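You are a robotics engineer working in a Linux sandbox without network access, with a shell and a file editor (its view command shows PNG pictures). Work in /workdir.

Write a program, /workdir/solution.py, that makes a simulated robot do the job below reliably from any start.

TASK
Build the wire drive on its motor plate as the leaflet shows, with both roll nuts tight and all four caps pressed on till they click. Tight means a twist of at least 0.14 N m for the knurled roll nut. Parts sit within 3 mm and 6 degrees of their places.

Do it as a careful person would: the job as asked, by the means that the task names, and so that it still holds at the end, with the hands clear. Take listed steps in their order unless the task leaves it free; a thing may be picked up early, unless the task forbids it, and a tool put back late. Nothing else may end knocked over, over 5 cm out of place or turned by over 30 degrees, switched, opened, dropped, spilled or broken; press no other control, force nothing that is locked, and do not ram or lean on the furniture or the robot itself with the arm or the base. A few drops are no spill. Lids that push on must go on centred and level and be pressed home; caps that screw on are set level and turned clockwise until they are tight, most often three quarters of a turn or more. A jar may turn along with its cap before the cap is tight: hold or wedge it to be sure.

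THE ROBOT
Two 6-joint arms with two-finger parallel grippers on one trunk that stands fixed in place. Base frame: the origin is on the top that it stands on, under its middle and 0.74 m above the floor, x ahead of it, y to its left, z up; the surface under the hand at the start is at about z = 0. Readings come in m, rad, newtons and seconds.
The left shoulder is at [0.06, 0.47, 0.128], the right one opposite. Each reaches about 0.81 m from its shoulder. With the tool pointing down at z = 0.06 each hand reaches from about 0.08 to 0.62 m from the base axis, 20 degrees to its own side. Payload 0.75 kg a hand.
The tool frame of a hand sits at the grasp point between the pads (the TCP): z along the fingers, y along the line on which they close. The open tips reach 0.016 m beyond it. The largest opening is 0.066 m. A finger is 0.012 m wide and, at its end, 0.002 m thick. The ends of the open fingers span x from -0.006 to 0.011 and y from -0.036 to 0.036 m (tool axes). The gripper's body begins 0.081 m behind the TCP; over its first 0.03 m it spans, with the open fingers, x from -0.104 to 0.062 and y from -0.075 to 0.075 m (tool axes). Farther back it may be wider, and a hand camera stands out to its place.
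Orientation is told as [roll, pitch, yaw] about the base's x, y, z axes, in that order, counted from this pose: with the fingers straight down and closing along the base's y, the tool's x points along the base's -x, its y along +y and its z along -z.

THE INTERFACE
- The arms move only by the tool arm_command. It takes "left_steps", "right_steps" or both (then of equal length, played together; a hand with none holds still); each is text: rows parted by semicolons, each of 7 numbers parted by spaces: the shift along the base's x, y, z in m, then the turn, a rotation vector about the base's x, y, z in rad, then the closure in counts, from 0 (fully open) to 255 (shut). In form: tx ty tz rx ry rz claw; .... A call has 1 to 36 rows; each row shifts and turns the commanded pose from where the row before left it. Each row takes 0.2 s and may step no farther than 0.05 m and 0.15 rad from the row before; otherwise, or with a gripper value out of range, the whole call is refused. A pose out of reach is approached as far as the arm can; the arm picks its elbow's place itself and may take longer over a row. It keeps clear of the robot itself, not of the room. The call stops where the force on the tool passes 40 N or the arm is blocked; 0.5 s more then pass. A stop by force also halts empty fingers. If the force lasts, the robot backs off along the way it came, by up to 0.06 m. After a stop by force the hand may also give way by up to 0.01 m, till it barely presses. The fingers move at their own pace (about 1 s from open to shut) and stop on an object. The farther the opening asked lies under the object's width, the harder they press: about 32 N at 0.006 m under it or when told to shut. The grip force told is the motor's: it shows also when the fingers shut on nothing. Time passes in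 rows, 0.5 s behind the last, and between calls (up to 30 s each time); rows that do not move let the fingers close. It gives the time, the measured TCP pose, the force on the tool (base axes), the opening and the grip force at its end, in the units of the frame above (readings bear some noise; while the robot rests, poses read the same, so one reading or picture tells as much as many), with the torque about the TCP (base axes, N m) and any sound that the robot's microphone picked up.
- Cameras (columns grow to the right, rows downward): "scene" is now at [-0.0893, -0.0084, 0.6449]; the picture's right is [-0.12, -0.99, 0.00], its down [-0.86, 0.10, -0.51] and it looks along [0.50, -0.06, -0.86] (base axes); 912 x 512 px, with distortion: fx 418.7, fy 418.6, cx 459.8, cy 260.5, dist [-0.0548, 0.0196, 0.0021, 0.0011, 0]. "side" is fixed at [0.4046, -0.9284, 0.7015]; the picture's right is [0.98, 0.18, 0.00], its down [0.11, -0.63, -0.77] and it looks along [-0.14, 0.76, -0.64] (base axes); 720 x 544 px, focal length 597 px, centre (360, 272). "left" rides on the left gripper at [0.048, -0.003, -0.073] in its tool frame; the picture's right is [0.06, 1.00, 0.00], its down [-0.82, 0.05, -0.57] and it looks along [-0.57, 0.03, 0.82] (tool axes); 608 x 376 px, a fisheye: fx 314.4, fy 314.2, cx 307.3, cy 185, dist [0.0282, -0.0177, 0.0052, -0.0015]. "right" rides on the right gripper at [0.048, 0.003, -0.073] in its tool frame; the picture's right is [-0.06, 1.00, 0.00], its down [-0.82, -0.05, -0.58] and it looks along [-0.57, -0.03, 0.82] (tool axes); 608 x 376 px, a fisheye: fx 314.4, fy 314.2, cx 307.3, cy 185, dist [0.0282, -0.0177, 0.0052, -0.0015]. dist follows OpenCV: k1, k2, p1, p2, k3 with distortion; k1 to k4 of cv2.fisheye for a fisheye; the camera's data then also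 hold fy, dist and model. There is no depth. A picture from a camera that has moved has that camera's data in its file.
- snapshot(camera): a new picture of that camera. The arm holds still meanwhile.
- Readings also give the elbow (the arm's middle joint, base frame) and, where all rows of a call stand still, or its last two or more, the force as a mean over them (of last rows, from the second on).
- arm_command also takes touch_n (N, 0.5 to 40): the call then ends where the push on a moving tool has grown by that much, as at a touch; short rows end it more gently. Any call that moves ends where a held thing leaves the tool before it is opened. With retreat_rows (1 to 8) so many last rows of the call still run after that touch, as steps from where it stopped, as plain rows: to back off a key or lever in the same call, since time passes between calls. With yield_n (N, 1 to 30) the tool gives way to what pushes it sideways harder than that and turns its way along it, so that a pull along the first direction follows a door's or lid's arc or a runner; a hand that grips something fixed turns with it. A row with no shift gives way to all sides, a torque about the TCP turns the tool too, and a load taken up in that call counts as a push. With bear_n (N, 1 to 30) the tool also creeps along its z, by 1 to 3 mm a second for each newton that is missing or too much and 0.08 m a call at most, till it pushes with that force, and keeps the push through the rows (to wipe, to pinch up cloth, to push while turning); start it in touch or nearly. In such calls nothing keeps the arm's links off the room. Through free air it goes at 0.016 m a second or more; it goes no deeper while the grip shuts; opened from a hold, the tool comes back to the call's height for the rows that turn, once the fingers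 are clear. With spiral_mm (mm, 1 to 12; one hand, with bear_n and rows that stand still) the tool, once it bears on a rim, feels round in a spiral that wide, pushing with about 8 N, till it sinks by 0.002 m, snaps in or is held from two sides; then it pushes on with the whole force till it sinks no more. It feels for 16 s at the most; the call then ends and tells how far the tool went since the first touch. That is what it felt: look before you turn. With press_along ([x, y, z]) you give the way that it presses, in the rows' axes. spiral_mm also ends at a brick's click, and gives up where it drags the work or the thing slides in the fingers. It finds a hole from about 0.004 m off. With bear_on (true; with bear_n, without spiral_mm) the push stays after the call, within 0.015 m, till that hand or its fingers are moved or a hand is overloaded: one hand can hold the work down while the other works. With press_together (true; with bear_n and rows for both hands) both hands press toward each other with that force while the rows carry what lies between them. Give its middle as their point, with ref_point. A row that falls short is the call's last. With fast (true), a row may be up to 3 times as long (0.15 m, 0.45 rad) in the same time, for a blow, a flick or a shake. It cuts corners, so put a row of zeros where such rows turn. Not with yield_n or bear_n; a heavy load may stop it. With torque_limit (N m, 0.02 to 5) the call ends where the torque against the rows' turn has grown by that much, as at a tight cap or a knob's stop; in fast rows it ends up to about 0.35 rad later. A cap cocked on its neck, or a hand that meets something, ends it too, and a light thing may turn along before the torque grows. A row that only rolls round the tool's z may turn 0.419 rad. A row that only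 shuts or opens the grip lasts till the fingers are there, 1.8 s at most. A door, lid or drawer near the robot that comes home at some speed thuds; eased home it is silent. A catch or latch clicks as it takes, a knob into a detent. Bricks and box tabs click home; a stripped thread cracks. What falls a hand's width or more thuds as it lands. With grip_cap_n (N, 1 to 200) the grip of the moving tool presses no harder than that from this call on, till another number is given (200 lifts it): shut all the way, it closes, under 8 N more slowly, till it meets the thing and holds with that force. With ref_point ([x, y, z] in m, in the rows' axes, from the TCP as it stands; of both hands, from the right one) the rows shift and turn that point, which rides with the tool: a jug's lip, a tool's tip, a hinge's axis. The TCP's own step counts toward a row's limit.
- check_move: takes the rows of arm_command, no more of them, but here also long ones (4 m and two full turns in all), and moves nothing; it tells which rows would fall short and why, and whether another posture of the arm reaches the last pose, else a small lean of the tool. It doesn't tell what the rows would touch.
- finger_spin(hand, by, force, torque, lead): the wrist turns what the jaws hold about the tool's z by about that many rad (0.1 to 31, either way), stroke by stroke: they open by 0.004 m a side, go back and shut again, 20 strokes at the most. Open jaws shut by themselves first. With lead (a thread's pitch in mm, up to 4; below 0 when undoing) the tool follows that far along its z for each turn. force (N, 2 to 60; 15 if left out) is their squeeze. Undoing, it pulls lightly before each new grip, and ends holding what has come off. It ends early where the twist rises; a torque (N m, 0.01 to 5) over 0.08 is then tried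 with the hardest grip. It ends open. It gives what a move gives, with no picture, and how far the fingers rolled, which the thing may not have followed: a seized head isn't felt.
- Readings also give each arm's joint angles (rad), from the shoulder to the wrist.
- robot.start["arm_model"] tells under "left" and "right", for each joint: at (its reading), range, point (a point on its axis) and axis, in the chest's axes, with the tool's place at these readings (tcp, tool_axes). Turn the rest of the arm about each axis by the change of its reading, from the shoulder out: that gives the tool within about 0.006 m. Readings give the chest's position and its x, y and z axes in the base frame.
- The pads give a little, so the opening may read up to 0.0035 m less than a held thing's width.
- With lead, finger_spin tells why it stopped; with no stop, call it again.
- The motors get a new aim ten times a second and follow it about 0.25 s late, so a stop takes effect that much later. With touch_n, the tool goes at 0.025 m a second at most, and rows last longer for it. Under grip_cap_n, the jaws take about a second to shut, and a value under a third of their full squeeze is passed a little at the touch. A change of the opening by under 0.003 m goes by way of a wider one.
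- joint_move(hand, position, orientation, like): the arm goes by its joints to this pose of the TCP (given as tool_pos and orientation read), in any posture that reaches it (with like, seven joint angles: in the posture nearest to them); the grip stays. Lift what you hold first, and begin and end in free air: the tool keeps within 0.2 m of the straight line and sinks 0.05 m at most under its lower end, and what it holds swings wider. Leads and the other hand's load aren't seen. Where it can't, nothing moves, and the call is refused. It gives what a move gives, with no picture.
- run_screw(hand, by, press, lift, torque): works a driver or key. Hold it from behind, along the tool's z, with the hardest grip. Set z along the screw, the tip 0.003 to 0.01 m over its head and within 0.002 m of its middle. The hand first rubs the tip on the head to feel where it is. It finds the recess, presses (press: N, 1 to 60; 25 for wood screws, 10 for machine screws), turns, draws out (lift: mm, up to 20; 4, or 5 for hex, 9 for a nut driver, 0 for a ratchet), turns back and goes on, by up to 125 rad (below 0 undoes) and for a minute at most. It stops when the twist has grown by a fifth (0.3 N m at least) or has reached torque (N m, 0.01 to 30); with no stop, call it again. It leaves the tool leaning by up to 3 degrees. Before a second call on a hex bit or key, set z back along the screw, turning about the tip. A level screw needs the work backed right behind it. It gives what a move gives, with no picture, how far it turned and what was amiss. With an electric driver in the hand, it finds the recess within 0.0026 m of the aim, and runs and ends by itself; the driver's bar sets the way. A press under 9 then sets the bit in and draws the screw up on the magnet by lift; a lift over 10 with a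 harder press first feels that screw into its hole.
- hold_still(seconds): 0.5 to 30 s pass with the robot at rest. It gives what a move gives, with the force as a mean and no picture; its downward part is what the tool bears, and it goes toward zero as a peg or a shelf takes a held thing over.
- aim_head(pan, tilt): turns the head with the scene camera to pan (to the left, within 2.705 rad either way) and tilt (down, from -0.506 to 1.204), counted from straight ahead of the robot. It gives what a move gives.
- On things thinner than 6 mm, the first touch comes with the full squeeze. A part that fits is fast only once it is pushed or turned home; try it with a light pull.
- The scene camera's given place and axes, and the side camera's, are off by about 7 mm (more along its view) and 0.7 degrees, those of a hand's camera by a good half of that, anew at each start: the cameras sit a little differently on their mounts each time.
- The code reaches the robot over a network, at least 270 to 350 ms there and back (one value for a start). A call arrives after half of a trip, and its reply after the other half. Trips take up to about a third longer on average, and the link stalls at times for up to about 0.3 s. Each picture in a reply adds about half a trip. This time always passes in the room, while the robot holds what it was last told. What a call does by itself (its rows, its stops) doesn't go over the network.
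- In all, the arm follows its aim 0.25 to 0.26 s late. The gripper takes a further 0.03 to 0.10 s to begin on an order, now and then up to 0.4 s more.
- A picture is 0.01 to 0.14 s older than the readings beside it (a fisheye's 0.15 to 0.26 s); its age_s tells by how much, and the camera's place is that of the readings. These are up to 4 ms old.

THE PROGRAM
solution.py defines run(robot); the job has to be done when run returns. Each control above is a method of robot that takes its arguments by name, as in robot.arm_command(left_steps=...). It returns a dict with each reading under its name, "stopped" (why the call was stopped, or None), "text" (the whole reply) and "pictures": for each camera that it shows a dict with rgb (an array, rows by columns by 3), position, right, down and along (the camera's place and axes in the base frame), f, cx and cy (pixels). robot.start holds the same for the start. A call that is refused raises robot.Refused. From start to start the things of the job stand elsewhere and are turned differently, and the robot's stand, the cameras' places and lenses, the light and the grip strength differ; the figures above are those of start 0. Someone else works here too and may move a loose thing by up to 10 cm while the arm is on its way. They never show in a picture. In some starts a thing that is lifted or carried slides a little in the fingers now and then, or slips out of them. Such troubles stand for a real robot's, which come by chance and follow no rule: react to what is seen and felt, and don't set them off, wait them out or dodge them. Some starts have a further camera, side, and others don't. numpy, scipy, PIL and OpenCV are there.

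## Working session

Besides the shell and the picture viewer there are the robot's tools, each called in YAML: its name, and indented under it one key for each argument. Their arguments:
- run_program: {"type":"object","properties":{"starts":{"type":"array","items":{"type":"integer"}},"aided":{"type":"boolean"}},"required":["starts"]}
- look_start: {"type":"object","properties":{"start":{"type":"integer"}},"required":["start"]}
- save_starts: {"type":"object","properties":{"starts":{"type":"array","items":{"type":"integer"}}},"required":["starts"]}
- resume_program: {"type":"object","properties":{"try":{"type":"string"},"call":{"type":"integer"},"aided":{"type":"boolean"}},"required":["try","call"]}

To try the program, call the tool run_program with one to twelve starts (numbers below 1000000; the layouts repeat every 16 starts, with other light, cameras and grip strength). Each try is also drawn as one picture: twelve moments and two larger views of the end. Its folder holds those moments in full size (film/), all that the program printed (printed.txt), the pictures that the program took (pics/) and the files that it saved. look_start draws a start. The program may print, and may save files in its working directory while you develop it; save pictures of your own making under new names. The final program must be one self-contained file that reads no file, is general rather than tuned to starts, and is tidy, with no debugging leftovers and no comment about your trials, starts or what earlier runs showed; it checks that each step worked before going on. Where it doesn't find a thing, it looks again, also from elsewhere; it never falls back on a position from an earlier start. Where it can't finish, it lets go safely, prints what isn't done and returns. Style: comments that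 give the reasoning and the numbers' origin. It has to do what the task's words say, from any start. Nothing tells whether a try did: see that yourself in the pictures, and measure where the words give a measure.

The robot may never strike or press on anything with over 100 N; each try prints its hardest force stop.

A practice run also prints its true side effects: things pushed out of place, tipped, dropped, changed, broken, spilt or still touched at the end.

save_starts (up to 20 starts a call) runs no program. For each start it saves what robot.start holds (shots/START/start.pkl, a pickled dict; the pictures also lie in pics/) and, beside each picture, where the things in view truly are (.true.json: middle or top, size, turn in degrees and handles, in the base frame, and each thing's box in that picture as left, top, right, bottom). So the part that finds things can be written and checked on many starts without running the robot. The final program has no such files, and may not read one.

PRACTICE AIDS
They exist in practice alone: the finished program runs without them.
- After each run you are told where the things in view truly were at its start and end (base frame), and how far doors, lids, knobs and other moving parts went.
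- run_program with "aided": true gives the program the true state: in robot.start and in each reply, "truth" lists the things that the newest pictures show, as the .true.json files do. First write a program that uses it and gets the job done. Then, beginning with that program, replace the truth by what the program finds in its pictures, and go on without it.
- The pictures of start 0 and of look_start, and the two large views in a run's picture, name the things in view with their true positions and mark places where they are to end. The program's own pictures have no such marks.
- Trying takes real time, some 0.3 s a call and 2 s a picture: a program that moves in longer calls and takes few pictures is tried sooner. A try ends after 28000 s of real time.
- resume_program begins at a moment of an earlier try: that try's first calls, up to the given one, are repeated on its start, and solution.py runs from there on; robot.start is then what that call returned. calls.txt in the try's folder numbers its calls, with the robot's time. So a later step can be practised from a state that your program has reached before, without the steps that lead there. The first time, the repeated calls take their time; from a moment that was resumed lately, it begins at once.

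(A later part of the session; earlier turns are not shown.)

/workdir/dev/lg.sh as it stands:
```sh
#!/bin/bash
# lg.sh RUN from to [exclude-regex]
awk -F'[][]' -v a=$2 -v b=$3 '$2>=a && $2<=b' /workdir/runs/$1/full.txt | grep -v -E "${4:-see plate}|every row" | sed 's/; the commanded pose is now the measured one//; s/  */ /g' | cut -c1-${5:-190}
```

```bash
cd /workdir; cat src/d_models.py src/e_calibration.py
```

```text
from c_edges import *


# ----------------------------------------------------------------------------------------------
# The kit, the hand and the surroundings. All sizes are in mm, measured by fitting these very
# shapes to hand-camera pictures. The plate's frame has its origin in the middle guide's socket
# on the top face, with x towards the leaflet.
# ----------------------------------------------------------------------------------------------

PLATE_HEIGHT = 69 * MM


def plate_shape():
    def outline(z):
        angles = np.array([0, 26, 64, 90]) * DEG
        centres = ((82.1, 102.5), (-52.75, 102.5), (-52.75, -102.5), (82.1, -102.5))
        return [(x + 9.2 * math.cos(a + k * math.pi / 2), y + 9.2 * math.sin(a + k * math.pi / 2), z)
                for k, (x, y) in enumerate(centres) for a in angles]

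    def cheeks(x, y, yaw, half, inner, outer, height):
        """Two walls that face each other, each with its lead-in."""
        wall = Solid([rectangle(-half, half, inner, outer, 0), rectangle(-half, half, inner, outer, height - 2.35),
                      rectangle(-half, half, outer - 0.1, outer, height)], "black")
        return [wall.moved((x, y, 0), rot_z((yaw + turn) * DEG)) for turn in (0, 180)]

    solids = [Solid([outline(-6), outline(0)], "plate", 3.0), block(-66.1, 95.2, -122.2, 122.2, -70.5, -64.6, "base", 4.0),
              disc(9.25, 0, 3.1, "plate", -34), turned([(5.66, 0), (5.66, 19.7)], "plate", -34, corners=4),
              turned([(5.66, 19.7), (3.54, 22.2)], "steel", -34, corners=4)]
    for y in (-90, 0, 90):
        solids += cheeks(0, y, 0, 9.35, 9.5, 12.34, 8.4) + cheeks(0, y, 90, 9.5, 6.3, 9.35, 8.4)
    for side in (1, -1):
        solids += cheeks(25.9, 69 * side, 90, 3.6, 6.0, 9.7, 10.7)
        solids.append(block(19.9, 31.9, 69 * side - 3.6, 69 * side + 3.6, 0, 1.0, "black"))
        for x in (46.4, 77.4):
            solids += cheeks(x, 84 * side, 0, 3.5, 8.65, 12.2, 19.8)
            solids.append(block(x - 3.5, x + 3.5, 84 * side - 8.65, 84 * side + 8.65, 0, 8.9, "black"))
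        solids += [disc(3.15, 0, 1.2, "steel", -50.8, 100.7 * side), disc(8.4, 0, 3.1, "plate", 19, 40 * side),
                   disc(11.2, 0, 3.1, "plate", -20, 40 * side), disc(4.9, 0, 26, "plate", -20, 40 * side),
                   turned([(3.9, 26), (1.9, 30.3)], "steel", -20, 40 * side),
                   disc(9.5, 0, 3.1, "plate", 60, 20 * side), disc(3.9, 0, 28.9, "plate", 60, 20 * side),
                   turned([(3.9, 28.9), (2.05, 31.4)], "steel", 60, 20 * side)]
    return Shape(solids)


def teeth(count, root, tip, root_half, tip_half, height, material):
    tooth = Solid([[(root - 0.5, -root_half, z), (tip, -tip_half, z), (tip, tip_half, z), (root - 0.5, root_half, z)]
                   for z in (0, height)], material, 2.0)
    return [tooth.moved(rotation=rot_z(2 * math.pi * k / count)) for k in range(count)]


def guide_solids(material, noses):
    return [block(-5.75, 5.75, -8.75, 8.75, 0, 30, material)] + [
        turned([(3.9, 8.75), (1.7, 8.75 + abs(length))], material).moved((0, 0, 18), rot_x(-math.copysign(90, length) * DEG))
        for length in noses]


def pressure_arm_solids(material, side):
    """The origin is the pivot. `side` is 1 for the arm on the left and -1 for its mirror image."""
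    return [disc(8.8, 0, 21, material), disc(4.3, 18, 21.03, "hole"),
            block(0, 45.6, -6.3, 6.3, 0, 8.6, material).moved(rotation=rot_z(math.atan2(20 * side, -41))),
            disc(9.3, 0, 9.3, material, -41, 20 * side),
            turned([(4.95, 9.3), (4.95, 25.8), (3.55, 28.5)], "steel", -41, 20 * side),
            block(-38.8, -29, 20 * side, 64 * side, 0, 8.6, material),
            block(-38.7, -29.1, 58 * side, 69.8 * side, 0, 20, material)]


def tensioner_solids():
    return [solid.moved((0, 0, 11), rot_y(90 * DEG)) for solid in (
        turned([(11.9, 16.85), (11.9, 33)], "red", corners=8), disc(8.1, -23.7, 16.85, "steel"),
        turned([(11.9, -27.8), (11.9, -23.7)], "steel", corners=8), disc(3.9, -33, -27.8, "steel"))]


class Grip:
    """Where a part can be pinched: over (x, y), with the fingertips down to the height `floor`.

    `yaw` is that of the hand, in degrees (0 closes along the part's y; None for any), `width` what lies between.
    """

    def __init__(self, width, floor, yaw=None, x=0.0, y=0.0, fitting=True):
        self.width, self.point = width * MM, np.array([x, y, floor]) * MM
        self.yaws = np.arange(0, 360, 15) * DEG if yaw is None else np.array([yaw, yaw + 180]) * DEG
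        self.wide = max(self.width + 14 * MM, 36 * MM)         # the fingers come down so wide, with the part in view
        self.loose = self.width + 7 * MM       # and open no wider than this among the parts on the plate
        self.fitting = fitting                 # firm enough to fit the part, not just to move it


class Kind:
    """A kind of part. Its frame is under its bore or middle, turned as the plate's when it is fitted.

    `period` is the turn in degrees after which it looks the same (0: round), and `lead` how far above its seat
    it first meets its pin or socket.
    """

    def __init__(self, name, solids, period, lead, *grips):
        self.name, self.shape, self.period, self.lead, self.grips = name, Shape(solids), period * DEG, lead * MM, grips
        self.size = 0.7 * self.shape.radius    # how far its edges typically lie from its middle


PLATE = plate_shape()
PINION = Kind("motor pinion", [disc(13.9, 0, 8.4, "black"), disc(8.3, 8.4, 23.5, "black"),
                               block(-4.1, 4.1, -4.1, 4.1, 22.5, 23.53, "hole")]
              + teeth(16, 13.9, 17.9, 1.63, 0.25, 8.4, "black"), 90, 19.5, Grip(16.6, 11))
GEAR = Kind("drive gear", [disc(23.8, 0, 9.6, "steel"), disc(10, 9.6, 21.2, "steel"), disc(5.35, 20, 21.23, "hole")]
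            + teeth(26, 23.8, 27.8, 0.8, 0.4, 9.6, "steel"), 360 / 26, 27.5, Grip(20, 12))
FEED_ROLL = Kind("feed roll", [disc(19.7, 0, 12, "steel"), disc(18.4, 10, 12.02, "red"), disc(11.9, 10, 12.04, "steel"),
                               disc(10.3, 10, 12.06, "hole")], 0, 12, Grip(40, 2))
NUT = Kind("roll nut", [turned([(13.3, 6.4), (13.3, 14.1), (12.6, 15.1)], "black"), disc(9, 0, 6.4, "black")],
           0, 7, Grip(26, 4.5))
GUIDE_GRIPS = Grip(12, 16, 90), Grip(18, 23, 0, fitting=False)
OUTLET_GUIDE = Kind("outlet guide", guide_solids("brass", [16]), 360, 8.5, *GUIDE_GRIPS)
MIDDLE_GUIDE = Kind("middle guide", guide_solids("blue", [7, -7]), 180, 8.5, *GUIDE_GRIPS)
INLET_GUIDE = Kind("inlet guide", guide_solids("white", [-16]), 360, 8.5, *GUIDE_GRIPS)
YELLOW_ARM = Kind("yellow pressure arm", pressure_arm_solids("yellow", -1), 360, 28.5, Grip(17.6, 10.5))
ORANGE_ARM = Kind("orange pressure arm", pressure_arm_solids("orange", 1), 360, 28.5, Grip(17.6, 10.5))
PIVOT_CAP = Kind("pivot cap", [turned([(8.5, 0), (8.5, 10.7), (6.5, 13)], "white")], 0, 8, Grip(17, 2))
PRESSURE_ROLL = Kind("pressure roll", [disc(17.85, 0, 12, "steel"), disc(14.8, 9, 12.02, "base"),
                                       disc(9, 9, 12.04, "steel"), disc(5.6, 9, 12.06, "hole")], 0, 20, Grip(36, 2))
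ROLL_CAP = Kind("roll cap", [turned([(9.9, 0), (9.9, 11), (7.9, 13.2)], "green")], 0, 8, Grip(20, 2))
TENSIONER = Kind("spring tensioner", tensioner_solids(), 360, 11, Grip(16.2, 4, 0, x=-2))
CAPS = PIVOT_CAP, ROLL_CAP

# The leaflet's steps 2 to 11, each part with its seat on the plate.
STEPS = [(kind, pose(np.array(seat) * MM)) for kind, *seats in (
    (PINION, (-34, 0, 3)),
    (GEAR, (-20, -40, 3), (-20, 40, 3)),
    (FEED_ROLL, (-20, -40, 13), (-20, 40, 13)),
    (NUT, (-20, -40, 25), (-20, 40, 25)),
    (OUTLET_GUIDE, (0, -90, 1)), (MIDDLE_GUIDE, (0, 0, 1)), (INLET_GUIDE, (0, 90, 1)),
    (YELLOW_ARM, (60, -20, 3)), (ORANGE_ARM, (60, 20, 3)),
    (PIVOT_CAP, (60, -20, 25), (60, 20, 25)),
    (PRESSURE_ROLL, (19, -40, 13), (19, 40, 13)),
    (ROLL_CAP, (19, -40, 25), (19, 40, 25)),
    (TENSIONER, (65, -84, 6), (65, 84, 6)),
) for seat in seats]
KINDS = list(dict.fromkeys(kind for kind, _ in STEPS))

# One finger in the tool's axes, with its pad at y = 0: the wedge whose edges are fitted, and its rounder root.
FINGER = Shape([Solid([rectangle(-19.3, 18.3, 5.0, 24.6, -35), rectangle(-1.26, 8.69, 0, 1.7, 14.8)], "finger", 1.2)])
FINGER_ROOT = Shape([Solid([rectangle(-28, 31, 3, 25, -62), rectangle(-28, 31, 3, 25, -42),
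                            rectangle(-22, 23, 3, 23, -32)], "unknown", 50)])
# What needs room, after the robot's description: a finger, and the rail, wrist, bracket and camera.
FINGER_HULL = Shape([Solid([rectangle(-28, 31, 0, 28, -81), rectangle(-28, 31, 0, 28, -42),
                            rectangle(-3, 10, 0, 2, 16)], "unknown", 50)])
HAND = Shape([block(-22, 28, -75, 75, -112, -81, "unknown", 50), block(-40, 35, -40, 40, -235, -105, "unknown", 50),
              block(-104, -30, -28, 28, -160, -90, "unknown", 50), block(25, 66, -14, 14, -100, -68, "unknown", 50)])
FINGERTIP = np.array([3.0, 0, 16.0]) * MM      # the middle of the fingers' ends
FINGERTIP_HALF = 5 * MM

# The leaflet, an A3 card, leans away from the plate; its frame is in the middle of its foot.
LEAFLET_LEAN = rot_y(25 * DEG)
LEAFLET = Shape([block(0, 4, -210, 210, 0, 297, "white", 6.0).moved(rotation=LEAFLET_LEAN)])


def finger_poses(width):
    return [pose((0, width / 2, 0)), pose((0, -width / 2, 0), np.diag([1.0, -1.0, 1.0]))]
from d_models import *


# ----------------------------------------------------------------------------------------------
# Calibration. The motors' readings are off by some degrees and the hand cameras by some mm, anew
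# at each start. Every sighting of the fingers, the plate or a part on the table narrows that down.
# ----------------------------------------------------------------------------------------------

class Thing:
    """Something that rests at a known height and lean; its place and yaw are estimated."""

    def __init__(self, kind, frame, score=1.0):
        self.kind, self.frame, self.score = kind, frame, score

    @property
    def middle(self):
        return apply(self.frame, self.kind.shape.centre)

    def move_to(self, frame):
        """Takes the place and yaw of a fitted pose, but not its height and lean."""
        turn = frame[:3, :3] @ self.frame[:3, :3].T
        self.frame = pose((*frame[:2, 3], self.frame[2, 3]), rot_z(yaw_of(turn)) @ self.frame[:3, :3])


class Calibration:
    # An arm's errors, in mrad and mm: its six joints, its camera's shift and turn, its base's shift and lean.
    PRIOR = np.array([20, 15, 15, 60, 25, 50] + [4, 4, 4, 5, 5, 5] + [2, 2, 2, 6, 6]) * 1e-3
    ENCODER = 0.9e-3                           # rad: steps of 1.5 mrad and a little backlash

    def __init__(self, arms):
        self.arms = list(arms)
        self.sightings = []

    @staticmethod
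    def slopes(arm, angles, frame):
        """How a pose seems to step (in its own axes) in the hand camera as each of the arm's errors grows."""
        links = arm.base @ arm.kinematics.links(angles + arm.errors[:6])
        camera = links[-1] @ arm.mount
        frame = links[-1] if frame is None else frame
        none = np.zeros((3, 3))
        axes = np.vstack([links[range(6), :3, Kinematics.AXES], none, camera[:3, :3].T, none, np.eye(3)[:2]])
        shifts = np.cross(axes, frame[:3, 3] - np.vstack([links[:6, :3, 3], [camera[:3, 3]] * 6, [links[0, :3, 3]] * 5]))
        shifts[6:9], shifts[12:15] = camera[:3, :3].T, np.eye(3)
        return -np.vstack([(shifts @ frame[:3, :3]).T, (axes @ frame[:3, :3]).T]), inverse(camera) @ frame

    def add(self, arm, angles, thing, fit, size):
        """Takes in a fit of a thing that is about 2 `size` across; `thing` is None for the arm's own fingers."""
        by_joint = np.zeros((6, 6)) if thing is None else self.slopes(arm, angles, thing.frame)[0][:, :6]
        information = fit.tempered(size, by_joint @ by_joint.T * self.ENCODER ** 2)
        # A second look from the same place has the same errors, so it takes the place of the first.
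        self.sightings = [old for old in self.sightings if old[2] is not thing or np.abs(old[1] - angles).max() > 0.03]
        self.sightings.append((arm, angles, thing, fit.frame, information))
        self.solve()

    def solve(self, rounds=3):
        things = list(dict.fromkeys(thing for _, _, thing, _, _ in self.sightings if thing is not None))
        size = len(self.PRIOR)
        first = size * len(self.arms)
        for number in range(rounds):
            weights = np.r_[np.tile(self.PRIOR ** -2.0, len(self.arms)), np.tile([1.0, 1.0, 10.0], len(things))]
            normal = np.diag(weights)
            pull = -weights * np.r_[np.concatenate([arm.errors for arm in self.arms]), np.zeros(3 * len(things))]
            for age, (arm, angles, thing, seen, information) in enumerate(self.sightings[::-1]):
                slopes, expected = self.slopes(arm, angles, None if thing is None else thing.frame)
                columns = size * self.arms.index(arm) + np.arange(size)
                if thing is None:
                    slopes[:, :6] = slopes[:, 12:] = 0
                else:
                    axes = thing.frame[:3, :3]
                    slopes = np.c_[slopes, np.r_[axes[0], 0, 0, 0], np.r_[axes[1], 0, 0, 0], np.r_[0, 0, 0, axes[2]]]
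                    columns = np.r_[columns, first + 3 * things.index(thing) + np.arange(3)]
                gap = step_between(expected, seen)
                # A sighting that disagrees with the rest fades; the newest gets one round to make its case.
                weight = 1.0 if number == age == 0 else 1 / (1 + gap @ information @ gap / 20)
                # The model is good to 1 mm only, so what was just seen, where the arm works now, counts the most.
                weighted = slopes.T @ information * weight * (0.2 + 0.8 * math.exp(-age / 5))
                normal[np.ix_(columns, columns)] += weighted @ slopes
                pull[columns] += weighted @ gap
            covariance = np.linalg.inv(normal)
            change = covariance @ pull
            for i, arm in enumerate(self.arms):
                own = slice(size * i, size * (i + 1))
                arm.errors, arm.doubt = arm.errors + change[own], covariance[own, own]
            for thing, (x, y, yaw) in zip(things, change[first:].reshape(-1, 3)):
                thing.frame = pose(thing.frame[:3, 3] + (x, y, 0), rot_z(yaw) @ thing.frame[:3, :3])
```

```bash
cd /workdir; cat src/c_edges.py; cat dev/see.py dev/state.py
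```

```text
from b_shapes import *


# ----------------------------------------------------------------------------------------------
# Fitting a shape's pose to the edges in a picture
# ----------------------------------------------------------------------------------------------

def contrast_table():
    """For each pair of materials, the way the colour must change from the first to the second (0: any way).

    Black is darker than anything under any light, and paint keeps its hue; bare metal may look like anything.
    """
    paints = ("red", "orange", "yellow", "brass", "blue", "green")
    table = np.zeros((len(MATERIALS), len(MATERIALS), 3), np.float32)
    for a, first in enumerate(MATERIALS):
        for b, second in enumerate(MATERIALS):
            change = np.subtract(COLOURS[second], COLOURS[first]).astype(float)
            dark = [name in ("black", "finger") for name in (first, second)]
            if first == second or all(dark) or "hole" in (first, second):
                continue
            if {first, second} == {"blue", "table"}:
                table[a, b] = unit(change)
            elif first in paints or second in paints:
                table[a, b] = unit(change - change.mean())
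            elif any(dark) and "steel" not in (first, second):
                table[a, b] = unit(change)
    return table


CONTRAST = contrast_table()


def gradients(picture):
    """Colour change per pixel along columns and rows, relative to the brightness nearby."""
    if not hasattr(picture, "slopes"):
        image = cv2.GaussianBlur(picture.rgb.astype(np.float32), (0, 0), 0.6)
        level = cv2.blur(image.mean(axis=2), (25, 25))[..., None] + 50.0
        picture.slopes = [cv2.Scharr(image, -1, *order) * (5.0 / level) for order in ((1, 0), (0, 1))]
    return picture.slopes


def edge_strength(along_columns, along_rows, normal, contrast):
    """How strongly the colour changes across an edge's normal, in the expected sense and not along the edge."""
    nx, ny = normal[..., :1], normal[..., 1:]
    across, along = along_columns * nx + along_rows * ny, along_rows * nx - along_columns * ny
    size = np.sqrt(np.einsum("...c,...c->...", across, across))
    askew = np.sqrt(np.einsum("...c,...c->...", along, along))
    sense = np.einsum("...c,...c->...", across, np.broadcast_to(contrast, across.shape)) >= -0.05 * size
    return size, np.maximum(size - 1.3 * askew, 0) * sense


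def saturate(strength):
    """0 for the grain of a picture (under 2 levels per pixel), towards 1 for any clear edge."""
    strength = np.maximum(strength - 2.0, 0)
    return strength / (strength + 6.0)


class Outline:
    """The edges that `bodies`, a list of (shape, pose in a common frame), show with that frame at `frame`."""

    def __init__(self, picture, bodies, frame, others=(), creases=0.4):
        self.picture = picture
        rows = np.vstack([np.c_[apply(at, shape.edges[:, :3]),
                                (shape.edges[:, 3:12].reshape(-1, 3) @ at[:3, :3].T).reshape(-1, 9),
                                shape.edges[:, 12], np.full(len(shape.edges), b), shape.edge_solid]
                          for b, (shape, at) in enumerate(bodies)])
        view = inverse(frame)[:3, 3] - rows[:, :3]
        first, second = np.sum(rows[:, 6:9] * view, axis=1) > 0, np.sum(rows[:, 9:12] * view, axis=1) > 0
        rows = rows[np.where(rows[:, 12] > 0, first != second, first | second)]
        points = apply(frame, rows[:, :3])
        pixels = picture.project(points)
        inside = np.all((pixels > 4) & (pixels < (picture.width - 5, picture.height - 5)), axis=1)
        rows, points, pixels = rows[inside], points[inside], pixels[inside]
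        tangent = unit(picture.project(points + rows[:, 3:6] @ frame[:3, :3].T * 1e-5) - pixels)
        normal = np.c_[-tangent[:, 1], tangent[:, 0]]

        # A ray to either side of each sample tells whether it is in view and what it parts.
        scene = [(shape, frame @ at) for shape, at in bodies] + list(others)
        rays = picture.rays(np.vstack([pixels - 1.2 * normal, pixels + 1.2 * normal])) if len(rows) else points
        depth, body, solid, material, face = (np.stack(np.split(value, 2)) for value in cast(scene, rays))
        distance = np.linalg.norm(points, axis=1)
        own = (body == rows[:, 13]) & (solid == rows[:, 14])
        slack = 0.0015 + 4 * distance / picture.focal[0]
        visible = own.any(axis=0) & np.all(own | (depth > distance - slack), axis=0)
        visible &= np.all(material != MATERIAL["unknown"], axis=0)
        folded = (np.sum(face[0] * face[1], axis=1) < 0.8) | (depth.max(axis=0) > distance + 2 * slack)
        weight = np.where(material[0] != material[1], 1.0, creases * folded) * visible
        keep = weight > 0
        self.points, self.pixels, self.normal, self.weight = rows[keep, :3], pixels[keep], normal[keep], weight[keep]
        self.material = material[:, keep]
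        self.body = rows[keep, 13].astype(int)
        self.contrast = CONTRAST[self.material[0], self.material[1]]

    def shift_scores(self, reach, samples=160):
        """The mean edge response for every shift of the whole outline by up to `reach` pixels."""
        size = 2 * reach + 1
        total = np.zeros((size, size), np.float32)
        chosen = np.unique(np.linspace(0, len(self.points) - 1, samples).astype(int)) if len(self.points) else []
        slopes = gradients(self.picture)
        for i in chosen:
            column, row = np.rint(self.pixels[i]).astype(int) - reach
            top, left = max(row, 0), max(column, 0)
            windows = [slope[top:row + size, left:column + size] for slope in slopes]
            response = saturate(edge_strength(*windows, self.normal[i].astype(np.float32), self.contrast[i])[1])
            total[top - row:top - row + response.shape[0], left - column:left - column + response.shape[1]] += (
                self.weight[i] * response)
        return cv2.GaussianBlur(total, (0, 0), 1.0) / max(self.weight[chosen].sum(), 1.0)

    def candidates(self, reach):
        """Offsets along each normal at which the picture has an edge, and how clear each one is."""
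        offsets = np.arange(-reach, reach + 0.01, 0.5)
        grid = (self.pixels[:, None] + offsets[None, :, None] * self.normal[:, None]).astype(np.float32)
        samples = [cv2.remap(slope, grid, None, cv2.INTER_CUBIC) for slope in gradients(self.picture)]
        size, strength = edge_strength(*samples, self.normal[:, None], self.contrast[:, None])
        before, middle, after = size[:, :-4], size[:, 2:-2], size[:, 4:]
        peak = (middle >= size[:, 1:-3]) & (middle > size[:, 3:-1])
        fine = 0.5 * (after - before) / np.maximum(2 * middle - before - after, 1e-3)
        return offsets[2:-2] + np.clip(fine, -0.5, 0.5), saturate(strength[:, 2:-2]) * peak


class Fit:
    """A fitted pose, the information matrix of its step (own axes), and the share of edges that were found."""

    def __init__(self, frame, information=np.zeros((6, 6)), score=0.0, count=0):
        self.frame, self.information, self.score, self.count = frame, information, score, count

    def tempered(self, size, doubt=0.0):
        """The information that is left after the errors that all samples share: 0.2 mm of blur and of misshaping."""
        ray = inverse(self.frame)[:3, 3]
        shared = np.zeros((6, 6))
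        shared[:3, :3] = np.outer(ray, ray) * (0.2 * MM / size) ** 2 + np.eye(3) * (0.15 * MM) ** 2
        shared[3:, 3:] = np.eye(3) * (0.2 * MM / size) ** 2
        return np.linalg.solve(np.eye(6) + self.information @ (shared + doubt), self.information)


def pixel_slopes(picture, frame, points):
    """Pixels of points and their derivatives by a step of the frame."""
    seen = apply(frame, points)
    pixels = picture.project(seen)
    by_shift = np.stack([(picture.project(seen + frame[:3, k] * 1e-5) - pixels) / 1e-5 for k in range(3)], axis=2)
    return pixels, np.concatenate([by_shift, np.cross(points[:, None], by_shift)], axis=2)


def sure(*sigmas, about=np.eye(4)):
    """The information about a frame's step, from the standard deviations of the step of `about`, which it carries."""
    back = about[:3, :3].T
    carried = np.block([[back, back @ np.cross(about[:3, 3], np.eye(3))], [np.zeros((3, 3)), back]])
    return carried.T @ np.diag(1.0 / np.square(sigmas)) @ carried


def fit_edges(picture, bodies, frame, prior, others=(), search=0, creases=0.4, centre=None, widths=(3.0, 1.2)):
    """Moves `frame` (in the camera's axes) till the bodies' edges lie on the picture's.

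    `prior` is the information about the pose `centre` (the start, if left out); `search` is how many pixels
    the whole outline is first slid about; `widths` are the pixel distances within which edges attract.
    """
    centre = frame if centre is None else centre
    noise = 1.2                                # px; neighbouring samples share their errors
    if search:
        outline = Outline(picture, bodies, frame, others, creases)
        if len(outline.points) < 8:
            return Fit(frame)
        scores = outline.shift_scores(search)
        shift = np.array(np.unravel_index(scores.argmax(), scores.shape)[::-1]) - search
        for _ in range(2):
            pixels, slopes = pixel_slopes(picture, frame, outline.points)
            slopes = slopes.reshape(-1, 6)
            frame = nudged(frame, np.linalg.solve(slopes.T @ slopes / len(pixels) * 4 + prior,
                                                  slopes.T @ (outline.pixels + shift - pixels).ravel() / len(pixels) * 4))
    result = Fit(frame)
    for width in widths:
        outline = Outline(picture, bodies, frame, others, creases)
        if len(outline.points) < 8:
            return Fit(frame)
        places, clearness = outline.candidates(math.ceil(2.5 * width) + 1)
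        every = np.arange(len(places))
        for sigma in width * np.array([1.0, 0.85, 0.7, 0.6, 0.5, 0.5]):
            pixels, slopes = pixel_slopes(picture, frame, outline.points)
            gaps = places - np.sum((pixels - outline.pixels) * outline.normal, axis=1)[:, None]
            pull = clearness * np.exp(-0.5 * (gaps / sigma) ** 2)
            best = pull.argmax(axis=1)
            gap, weight = gaps[every, best], pull[every, best] * outline.weight / noise ** 2
            across = np.einsum("nk,nkj->nj", outline.normal, slopes)
            information = across.T @ (across * weight[:, None])
            frame = nudged(frame, np.linalg.solve(information + prior,
                                                  across.T @ (weight * gap) + prior @ step_between(frame, centre)))
        found = np.minimum(clearness[every, best] * 2.0, 1.0) * np.exp(-0.5 * gap ** 2)
        result = Fit(frame, information, float(found @ outline.weight / outline.weight.sum()), len(found))
        result.outline, result.gap, result.found, result.weight = outline, gap, found, weight  # dev
    return result
"""see.py RUN n1 n2 ... [full] [raw] [cols=N] [k=1.5] -> tmp/a.png"""
from data import *
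import plot
def load(run): return pickle.load(open(glob.glob(f'/workdir/runs/{run}*/dbg.pkl')[0] if not os.path.isdir(f'/workdir/runs/{run}') else f'/workdir/runs/{run}/dbg.pkl','rb'))
import functools
load=functools.lru_cache(None)(load)
@functools.lru_cache(None)
def picfiles(run):
    fs=sorted([f for f in glob.glob(f'/workdir/runs/{run}/pics/*.png') if not os.path.basename(f).startswith('000_')],key=lambda f:int(os.path.basename(f).split('_')[0]))
    ns=[i for i,t in enumerate(load(run)['tape']) if t[0]=='snapshot']
    return dict(zip(ns,fs[len(fs)-len(ns):]))
def picfile(run,n): return picfiles(run)[n]
if __name__=='__main__':
    args=sys.argv[1:]; opt=dict(a.split('=') for a in args if '=' in a); full='full' in args; k=float(opt.get('k',1 if full else 1.6)); ims=[]
    for a in args:
        if '_start' in a: run=a; D=load(run); continue
        if not a.isdigit(): continue
        n=int(a); f=picfile(run,n); im=cv2.resize(gam(cv2.imread(f)),None,fx=k,fy=k,interpolation=cv2.INTER_CUBIC); tags=[]
        for s in D['shots']:
            if s['n']==n:
                tags.append('%s %.2f'%(s['tag'][-10:],s['score']))
                if 'raw' in args or (s['tag']=='plate' and 'plate' not in args): continue
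                for p,ok in zip(s['px'],s['found']): cv2.circle(im,tuple(int(v) for v in np.rint(((p+0.5)*k-0.5)*16)),9,(0,255,0) if ok else (255,0,255),-1,cv2.LINE_AA,4)
        if 'scene' not in f and 'side' not in f:
            if not full: im=im[0:int(230*k),int(187*k):int(427*k)]
            im=np.ascontiguousarray(im[::-1,::-1])
        cv2.putText(im,'%d %s'%(n,' '.join(tags[:3])),(3,13),0,0.42,(0,255,255)); ims.append(im)
    plot.grid(ims,int(opt.get('cols',3 if full else 4)),'/workdir/tmp/a.png')
from see import *
import l_job as J
from l_job import *
class Upk(pickle.Unpickler):
    def persistent_load(s,k): return None if k=='robot' else KINDS[int(k[1:])] if k[0]=='K' else getattr(J,k[1:])
def state(run,k=None):
    if k is None: k=max(int(f.split('state')[-1][:-4]) for f in glob.glob(f'/workdir/runs/{run}/state*.pkl'))
    j=Upk(open(f'/workdir/runs/{run}/state{k}.pkl','rb')).load()[0]
    if len(j.arms[0].errors)==12:
        for a in j.arms: a.errors=np.r_[a.errors,np.zeros(5)]; a.shunned=[]
        j.calibration.solve()
    return j
def view(run,n,job):
    T=load(run)['tape']; s=T[n][1]['camera']; m=n
    while isinstance(T[m][2],str) or s+'_joint angles' not in T[m][2]: m-=1
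    v=View.__new__(View); v.arm=job.arms[s=='right']; v.arm.sounds=[]; v.arm.take(T[m][2]); v.angles=v.arm.angles; v.width=v.arm.width
    v.picture=Picture(dict(T[n][2]['pictures'][s],rgb=cv2.imread(picfile(run,n))[...,::-1])); v.n=n; v.picture.n=n; return v
def truth(run,n):
    t=load(run)['tape'][n][2].get('truth') or []; return [u for u in (t['things'] if isinstance(t,dict) else t) if 'centre' in u]
def crop(v,p,r,size=250,fit=None):
    X=apply(inverse(v.camera),p); c=v.picture.project(X); k=size/(2*r*v.picture.focal[0]/np.linalg.norm(X))
    M=np.array([[-k,0,size/2+k*c[0]],[0,-k,size/2+k*c[1]]]); im=cv2.warpAffine(gam(v.picture.rgb[...,::-1]),M,(size,size),flags=cv2.INTER_CUBIC)
    if fit is not None and hasattr(fit,'outline'):
        for q,ok in zip(v.picture.project(apply(fit.frame,fit.outline.points)),fit.found>0.4): cv2.circle(im,tuple(int(a) for a in np.rint((M[:,:2]@q+M[:,2])*16)),10,(0,255,0) if ok else (255,0,255),-1,cv2.LINE_AA,4)
    return im
def label(im,t,y=12): cv2.putText(im,t,(3,y),0,0.4,(0,0,0),2); cv2.putText(im,t,(3,y),0,0.4,(0,255,255)); return im
import builtins
builtins.log=lambda *a,**k:None; builtins.show=lambda *a,**k:None; builtins.tell_held=lambda *a:None
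```

```bash
cd /workdir; for x in "7 1225 1272" "8 1155 1200"; do set -- $x; echo == $1; dev/lg.sh 015_start$1 $2 $3; done
```

```text
== 7
[1227] see held pivot cap 0.60 0.59 74 
[1227] over [-0.7 -0.53 2.14] learnt [0.1 0. 0. ] bias [-0.2 1.7 1.3]
[1230] see held pivot cap 0.66 0.64 75 
[1230] over [-0.45 -0.33 3.29] learnt [-0.1 -0. -0. ] bias [0.3 2.1 0. ]
[1236] lower [16.1 10.6 6.6 5. 0.8 -0.7 0.7] [ 4.8 -9.7 10.9]
[1247] lower [9.1 5.1 2.1 1. 0.6 0.1] [ 7.8 -16.2 7.3]
[1257] lower [ 5.2 4.5 0.3 0.2 -0. 0.4] [ 7.1 -18.5 7.7]
[1267] lower [ 5.3 4.6 1.7 0.3 -0.3 0.1] [ 7.7 -16.4 7.1]
[1269] !! no click
[1271] see seated pivot cap 0.88 91 [-0. 0.1 2.2 -0.3 0.8 0. ]
[1271] TRUE [0.335, -0.08, 0.102] [0.096, 0.109] yaw 88.0 tilt 0 off [0. 2. 2.]
[1271] checkpoint 14
[1271] ## pressure roll [ 0.255 -0.369] right cost 2.2 lean 0 final t=1884 real=2306 cpu=185
== 8
[1155] see held roll cap 0.61 0.65 90 
[1159] see held roll cap 0.62 0.66 90 
[1159] over [ 0.2 0.47 -0.3 ] learnt [-0.1 0.1 0.1] bias [0. 0. 0.]
[1164] lower [11.6 8.5 5.6 1.4 -1.2 -1.2] [ 12.5 -22.3 4.7]
[1175] lower [ 5.5 2.4 -0.5 0.3 -0.1 -0.5] [ 10.7 -18.2 10.1]
[1185] lower [ 6.1 0.9 -0.5 -0.4 -0.3 -1. ] [ 10.4 -17.9 10.3]
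[1195] lower [ 7.5 3.7 0.2 -0.5 -0.4 -0.4] [ 8.9 -17.1 12.3]
[1197] !! no click
[1199] see seated roll cap 0.85 91 [ 0.6 0.8 1.6 -9.2 5.7 -0. ]
[1199] checkpoint 18
[1199] ## spring tensioner [ 0.433 -0.567] right cost 4.4 lean 0 final t=1926 real=2327 cpu=193
```

```bash
cd /workdir; for x in "11 1105 1148" "15 915 960"; do set -- $x; echo == $1; dev/lg.sh 015_start$1 $2 $3; done; grep -c snap runs/015_start*/full.txt
```

```text
== 11
[1105] see held roll cap 0.74 0.72 84 
[1109] see held roll cap 0.78 0.78 84 
[1109] over [-0.25 0.06 -2.16] learnt [-0.1 0. -0.1] bias [0. 0. 0.]
[1113] lower [10.4 7. 3.3 0.2 -0.6] [ 12.6 -21.8 5.6]
[1123] lower [ 4. 0.6 -0.3 -1.2 -0.7] [ 11.5 -17.4 8.5]
[1133] lower [ 6.6 0.8 -1. 0. -0.9 -1.2] [ 9.8 -16.5 11. ]
[1143] lower [ 6.6 1.9 -0.5 -0.3 -1.6 -0.6] [ 9.6 -16.5 10.7]
[1145] !! no click
[1147] see seated roll cap 0.88 92 [-0. -0.1 1.7 -3.3 -0.4 -0. ]
[1147] checkpoint 18
[1147] ## spring tensioner [ 0.578 -0.511] right cost 4.5 lean 0 final t=1788 real=2173 cpu=179
== 15
[916] see held pivot cap 0.74 0.75 73 
[916] over [ 0.56 -0.37 1.2 ] learnt [-0.1 0. -0. ] bias [-1.1 -0.8 -0.2]
[919] see held pivot cap 0.75 0.74 75 
[919] over [ 0.2 0.52 -1.44] learnt [ 0.1 -0.1 0.1] bias [-1.4 -0.6 -0.8]
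[923] lower [10.2 6.6 3. 1.4 1. ] [ 2.8 4.9 11.1]
[934] lower [ 5.9 1.1 0.3 -1.3 -0.3 -1.5] [ 4.6 7.3 15.6]
[944] lower [ 5.4 3.6 0.1 -0.7 -1. -1.3] [ 4.3 7.2 16.9]
[954] lower [ 6.7 0.7 -0.2 0. -0.8 -0.5] [ 2.8 6.4 17.4]
[956] !! no click
[958] see seated pivot cap 0.90 93 [-0.1 0.2 1.4 -1.1 -0. 0. ]
[958] checkpoint 13
[958] ## pivot cap [0.223 0.343] left cost 1.9 lean 0 final t=1546 real=1911 cpu=151
runs/015_start1/full.txt:4
runs/015_start10/full.txt:4
runs/015_start11/full.txt:3
runs/015_start12/full.txt:4
runs/015_start13/full.txt:3
runs/015_start14/full.txt:4
runs/015_start15/full.txt:3
runs/015_start3/full.txt:4
runs/015_start4/full.txt:4
runs/015_start7/full.txt:3
runs/015_start8/full.txt:3
runs/015_start9/full.txt:4
```

```bash
cd /workdir; for s in 1 3 4 7 8 9 10 11 12 13 14 15; do echo == $s; grep -E "## (pivot|roll) cap|snap|pop|seated (pivot|roll) cap|lower|TRUE" runs/015_start$s/full.txt | awk '/## (pivot|roll) cap/{p=1} p{print} /seated/{if(p){getline; if($0~/TRUE/)print}; p=0}' | grep -v "##" | sed 's/  */ /g; s/.*heard/heard/; s/see seated//' | cut -c1-95 | awk '/lower/{n++; l=$0; next} /heard/{h=n+1; next} /TRUE/{print "      ", $5,$6,$7; next} {print "n=" n, "snap@" h, l, "|", $2,$4,$6,$7,$8,$9; n=0;h=0}'; done
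```

```text
== 1
n=2 snap@2 [1253] lower [13.6 9.9 5. 2.5 -1.7 -3.2 -3.7] [ 4.6 -3.4 13.8] | pivot 0.81 [ 0.1 0.3 -0.1
n=2 snap@3 [1462] lower [9.7 7.4 4.4 1.5 0.4] [ 2.2 -3.6 8.8] | roll 0.82 [ 0. 0.1 1.2
== 3
n=2 snap@2 [954] lower [ 5.8 2.8 -1.6 -2.7] [ 5.7 10.1 14.7] | pivot 0.83 [-0.2 -0.2 -0. -0.6
n=1 snap@1 [1128] lower [14. 9.5 6.1 3. -0.6 -1.7] [ 6.7 6.3 14.8] | roll 0.93 [ -0.1 0.5 0.4
== 4
n=1 snap@1 [985] lower [12.8 8.2 4.9 -0.3 -0.3 -0.8] [ 5.4 5.9 14.1] | pivot 0.77 [-0.5 0.1 0.5 -2.2
n=1 snap@1 [1136] lower [11.2 8.5 5.5 1.5 -0.5 -0.8] [ 2.5 5. 12.3] | roll 0.82 [-0.4 -0.1 0.3 2.4
== 7
n=1 snap@1 [1184] lower [12.8 8.9 5. 0.6 -0.3] [ 1.7 3.6 13.7] | pivot 0.77 [-0.1 -0.4 0.2 -2.9
n=1 snap@1 [1435] lower [12.7 9.1 5. 1.4 -0.8 -1.4] [ 0.3 2.9 14. ] | roll 0.81 [-0.2 -0.4 0.4 2.5
== 8
n=2 snap@2 [972] lower [13.9 8.3 4.1 1.3 -1.2] [ 3.9 5.3 11.4] | pivot 0.82 [-0.4 0.1 0.2 -2.
n=1 snap@1 [1130] lower [11. 7.8 3.9 0.6 -0.6] [ 2.3 3.9 14.6] | roll 0.85 [-0. -0. 0.3 3.1
== 9
n=1 snap@1 [996] lower [11.9 7.2 3.5 0.3 -1.4] [1. 1.4 9.9] | pivot 0.84 [-0.3 0.2 0.2 1.5
n=1 snap@1 [1069] lower [12.5 8. 3.9 -0.3 -1.5 -3. ] [ 2.6 3.6 15.4] | pivot 0.87 [ 0.2 -0. -0.
       0.101] [0.095, 0.108]
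n=1 snap@1 [1215] lower [12.5 7.9 3.9 -0.5 -1.7] [0.8 1.3 9.2] | roll 0.85 [-0.3 -0.1 0.1 1.1
n=1 snap@1 [1284] lower [10.8 9. 6.4 3.1 1.2 -1.8 -2.7] [ 2.3 3.8 11.5] | roll 0.83 [ 0.1 0.3 0.6
== 10
n=1 snap@1 [1059] lower [12.3 8.9 4.7 0.9 -0.8] [ 1.4 2.7 12.1] | pivot 0.80 [-0.2 0.2 -0.1 -1.1
n=1 snap@1 [1222] lower [12.9 8.7 4.9 0.5 -0.9 -0.9] [ 1.9 2.6 15.4] | roll 0.82 [-0.1 -0.2 0.1 1.2
== 11
n=1 snap@1 [921] lower [12.5 8. 4.9 1.3 -0.8] [ 1.8 5.7 13.2] | pivot 0.82 [-0.2 -0.2 0.2 -4.1
n=1 snap@1 [1080] lower [11.7 8.4 4.2 0.1 -1.4] [ 2.5 4.1 10.9] | roll 0.85 [-0.4 0.1 0.2 3.4
== 12
n=1 snap@1 [969] lower [12.9 7.8 3.7 0.3 -0.5] [ 1.6 2.3 14.9] | pivot 0.88 [-0.4 -0.4 0.6 -0.
n=1 snap@1 [1140] lower [13.1 8.4 4.2 0.4 -0.3] [ 1.5 3. 15.4] | roll 0.86 [-0. 0.1 0.1 -1.4
n=1 snap@1 [1206] lower [11.9 8.6 4. 0.6 -0.5] [ 2.2 2.8 13.4] | roll 0.87 [-0.2 -0. 0.6 1.3
== 13
n=2 snap@2 [1268] lower [ 5.6 1.9 -0.1 -2.1] [ 3. -6.8 13.7] | pivot 0.85 [-0.2 -0.4 -0.1 -4.3
       0.101] [0.095, 0.108]
n=1 snap@2 [1569] lower [11.4 9. 5.4 1.8 0.9] [ 2.8 4.6 12.9] | roll 0.85 [-0. -0.3 0.3 4.5
== 14
n=1 snap@1 [1176] lower [11.9 7.9 3.7 -0.1 -1.5] [ 5.3 8. 13.6] | pivot 0.87 [-0.2 0.1 0.4 3.8
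n=2 snap@2 [1477] lower [ 6. 2.1 -0.3 -2. ] [ 2.8 5.5 13.7] | roll 0.88 [-0.2 -0.1 0.4 4.2
== 15
n=4 snap@ [954] lower [ 6.7 0.7 -0.2 0. -0.8 -0.5] [ 2.8 6.4 17.4] | pivot 0.90 [-0.1 0.2 1.4 -1.1
n=3 snap@4 [1130] lower [ 5. 0.2 -0.9 -1.2 -0.9 -0.9] [10.4 17.8 11. ] | roll 0.88 [ -0.7 0.3 0.4
```

```bash
cd /workdir; dev/lg.sh 015_start14 1225 1362 "see plate|see held" 150 | head -80
```

```text
[1226] see pressure roll 0.89 181 [-0.1 0.1 0.3 -1.1 3.3 0. ]
[1232] see pressure roll 0.85 161 [-1.1 0.8 -0.7 -1.4 7.3 0. ]
[1234] at grip [ 1.1 -0.7 -0.1]
[1236] at grip [-0.3 -0.1 0.6]
[1237] gripped 35.7 off [ 1.4 0.2 3. -1.1 -0.9 4.4] [-1.6 -0.5 2.7]
[1238] moved in hand 246 [ 3.1 0.1 0.2 0. -0.1 0. ]
[1244] moved in hand 342 [-0.2 -0. -5.2 -0. 0.1 0. ]
[1244] true held [1. 4. 4.] tilt 0
[1248] true held [2. 4. 4.] tilt 0
[1248] over [-0.03 -1.16 0.01] learnt [ 0. 0. -0.1] bias [0. 0. 0.]
[1251] true held [2. 3. 3.] tilt 0
[1251] over [-0.27 0.35 -0.96] learnt [ 0. -0.1 -0. ] bias [ 0.1 1. -0.1]
[1255] lower [23.5 18.5 15.7 14.4 13.2] [ 6.3 6.3 12.3]
[1259] lower [13.2 11.3 9.5 7.5 7.1] [ 5.5 5.1 16.6]
[1263] lower [10.1 7.5 6.9] [ 5.7 5.8 15.5]
[1264] lower [6.9 7.9] [ 4.6 3.3 18.1]
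[1268] lower [11.9 7.8 7.7] [ 5.8 5.6 13.8]
[1269] lower [7.7 7.1] [ 4.5 4.5 15.9]
[1273] lower [9.9 7.4 7.1] [ 6.1 6.3 15.1]
[1274] lower [7.1 7.1] [ 4.6 4.4 16.6]
[1278] lower [10.8 8.4 8. ] [ 4.3 3.3 13. ]
[1280] lower [8. 6.9 6.7] [ 4. 3.5 18.9]
[1284] lower [9.8 7.3 8. ] [ 5.3 6.4 13.9]
[1286] lower [8. 6.8 6.5] [ 4.5 4.8 17.8]
[1290] lower [10.7 6.8 6.9] [ 5.7 5.2 14.6]
[1291] lower [6.9 7.1] [ 4.5 2.6 17.8]
[1295] lower [10.4 6.8 7. ] [ 6.7 7.7 14.8]
[1296] lower [7. 6.6] [ 4.4 4.5 17.7]
[1300] lower [9.8 7.1 6.6] [ 4. 5.1 13. ]
[1301] lower [6.6 7.1] [ 2.9 4. 17.3]
[1305] lower [10.8 6.9 6.3] [ 6.2 6.5 14. ]
[1306] lower [6.3 6.6] [ 5.4 4.6 17.6]
[1310] lower [10.6 7.7 7.2] [ 5.8 5.1 15.7]
[1311] lower [7.2 6.5] [ 4.1 4.2 17.3]
[1315] lower [10.3 6.7 6.4] [ 5.8 6.2 14.3]
[1316] lower [6.4 6.5] [ 5.4 5.3 17.2]
[1320] lower [11.4 7.2 6.9] [ 5.3 5.7 16. ]
[1321] lower [6.9 6.3] [ 4.7 4.5 17.6]
[1325] lower [10.7 7.3 7.1] [ 6. 5. 15.7]
[1326] lower [7.1 6.9] [ 2.9 4.2 17.5]
[1326] !! Setback: the pressure roll won't go down on its seat
[1332] moved in hand 730 [ -0.8 -0. -1.3 -0. -26.3 -0. ]
[1332] true held [5. 4. 5.] tilt 29
[1338] lower [ 4.4 0.1 -3.8 -6.1] [0.3 1.6 9.1]
[1342] ## pressure roll [ 0.351 -0.283] right cost 2.2 lean 0 final t=1925 real=2393 cpu=191
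[1345] see pressure roll 0.89 189 [ 0.1 0. 0.3 1.4 0.9 -0. ]
[1351] see pressure roll 0.78 165 [-0.1 0.3 0.3 3. -3.5 -0.1]
[1353] at grip [-0.2 0.1 0.7]
[1354] gripped 35.8 off [ 0.4 0.2 0. -5.5 -1. 0.6] [0.1 0.1 4.5]
[1355] moved in hand 13 [ 0.7 -0. 0. -0. -0. 0. ]
[1357] ~ joint_move stopped (right hand): the held thing left the tool
[1357] !! Setback: the right arm stopped: stopped (right hand): the held thing left the tool
[1361] found pressure roll [ 0.35 -0.284] 0.74 []
[1361] DROP from [ 0.355 -0.282 0.041] {'name': 'smooth pressure roll', 'centre': [0.353, -0.279, 0.006], 'size': [0.037, 0.036, 0.012], 'yaw': 2.0, '
[1361] ## pressure roll [ 0.35 -0.284] right cost 2.2 lean 0 final t=1950 real=2415 cpu=194
```

```bash
cd /workdir; grep -E "found|gone|glimpse" runs/015_start13/full.txt | head -50 | cut -c1-110; ls shots/13/pics 2>/dev/null; ls shots
```

```text
[57] found drive gear [0.184 0.195] 0.57  []
[57] found inlet guide [0.292 0.355] 0.76  []
[57] found pivot cap [0.38  0.373] 0.65  []
[57] found feed roll [0.41  0.297] 0.54  []
[57] found pressure roll [0.413 0.215] 0.61 cut []
[57] found orange pressure arm [0.545 0.299] 0.54 cut []
[63] found feed roll [ 0.201 -0.187] 0.55 cut []
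[63] found roll cap [ 0.291 -0.278] 0.68  []
[63] found drive gear [ 0.111 -0.203] 0.50 cut []
[66] found roll nut [0.166 0.35 ] 0.83  []
[69] found roll cap [0.324 0.163] 0.63  []
[72] found spring tensioner [0.325 0.416] 0.58  []
[75] found motor pinion [0.289 0.31 ] 0.43  ['inlet guide 0.76']
[83] found yellow pressure arm [ 0.42  -0.275] 0.70  []
[83] found outlet guide [ 0.581 -0.396] 0.66  []
[89] found spring tensioner [ 0.355 -0.48 ] 0.42  []
[89] found pressure roll [ 0.218 -0.414] 0.72  []
[101] found roll nut [ 0.198 -0.468] 0.54 cut []
[116] found middle guide [ 0.372 -0.133] 0.53 cut []
[136] found motor pinion [0.288 0.31 ] 0.61  ['motor pinion 0.43']
[148] found inlet guide [0.291 0.357] 0.60 cut []
[203] glimpse [ 0.469 -0.154  0.008] 19
[206] glimpse [ 0.466 -0.076  0.008] 19
[211] glimpse [0.465 0.105 0.008] 19
[216] glimpse [-0.033 -0.071  0.008] 19
[219] glimpse [ 0.469 -0.22   0.008] 19
[224] glimpse [0.464 0.186 0.008] 19
[1195] glimpse [ 0.469 -0.22   0.008] 7
[1198] glimpse [ 0.466 -0.071  0.008] 7
[1203] glimpse [0.465 0.107 0.008] 7
[1208] glimpse [ 0.463 -0.149  0.008] 7
[1213] glimpse [0.466 0.017 0.008] 7
[1216] glimpse [0.464 0.065 0.008] 7
[1221] glimpse [ 0.466 -0.103  0.008] 7
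[1224] glimpse [-0.031 -0.074  0.008] 7
[1229] glimpse [0.466 0.152 0.008] 7
[1426] glimpse [ 0.468 -0.217  0.008] 6
[1429] glimpse [ 0.467 -0.073  0.008] 6
[1434] glimpse [0.465 0.118 0.008] 6
[1439] glimpse [ 0.463 -0.144  0.008] 6
[1444] glimpse [0.464 0.066 0.008] 6
[1449] glimpse [ 0.466 -0.104  0.008] 6
[1452] glimpse [-0.031 -0.074  0.008] 6
[1457] glimpse [0.465 0.149 0.008] 6
000_left.json
000_left.png
000_left.true.json
000_right.json
000_right.png
000_right.true.json
000_scene.json
000_scene.png
000_scene.true.json
000_side.json
000_side.png
000_side.true.json
0
1
10
11
12
13
14
15
2
3
4
5
6
7
8
9
```

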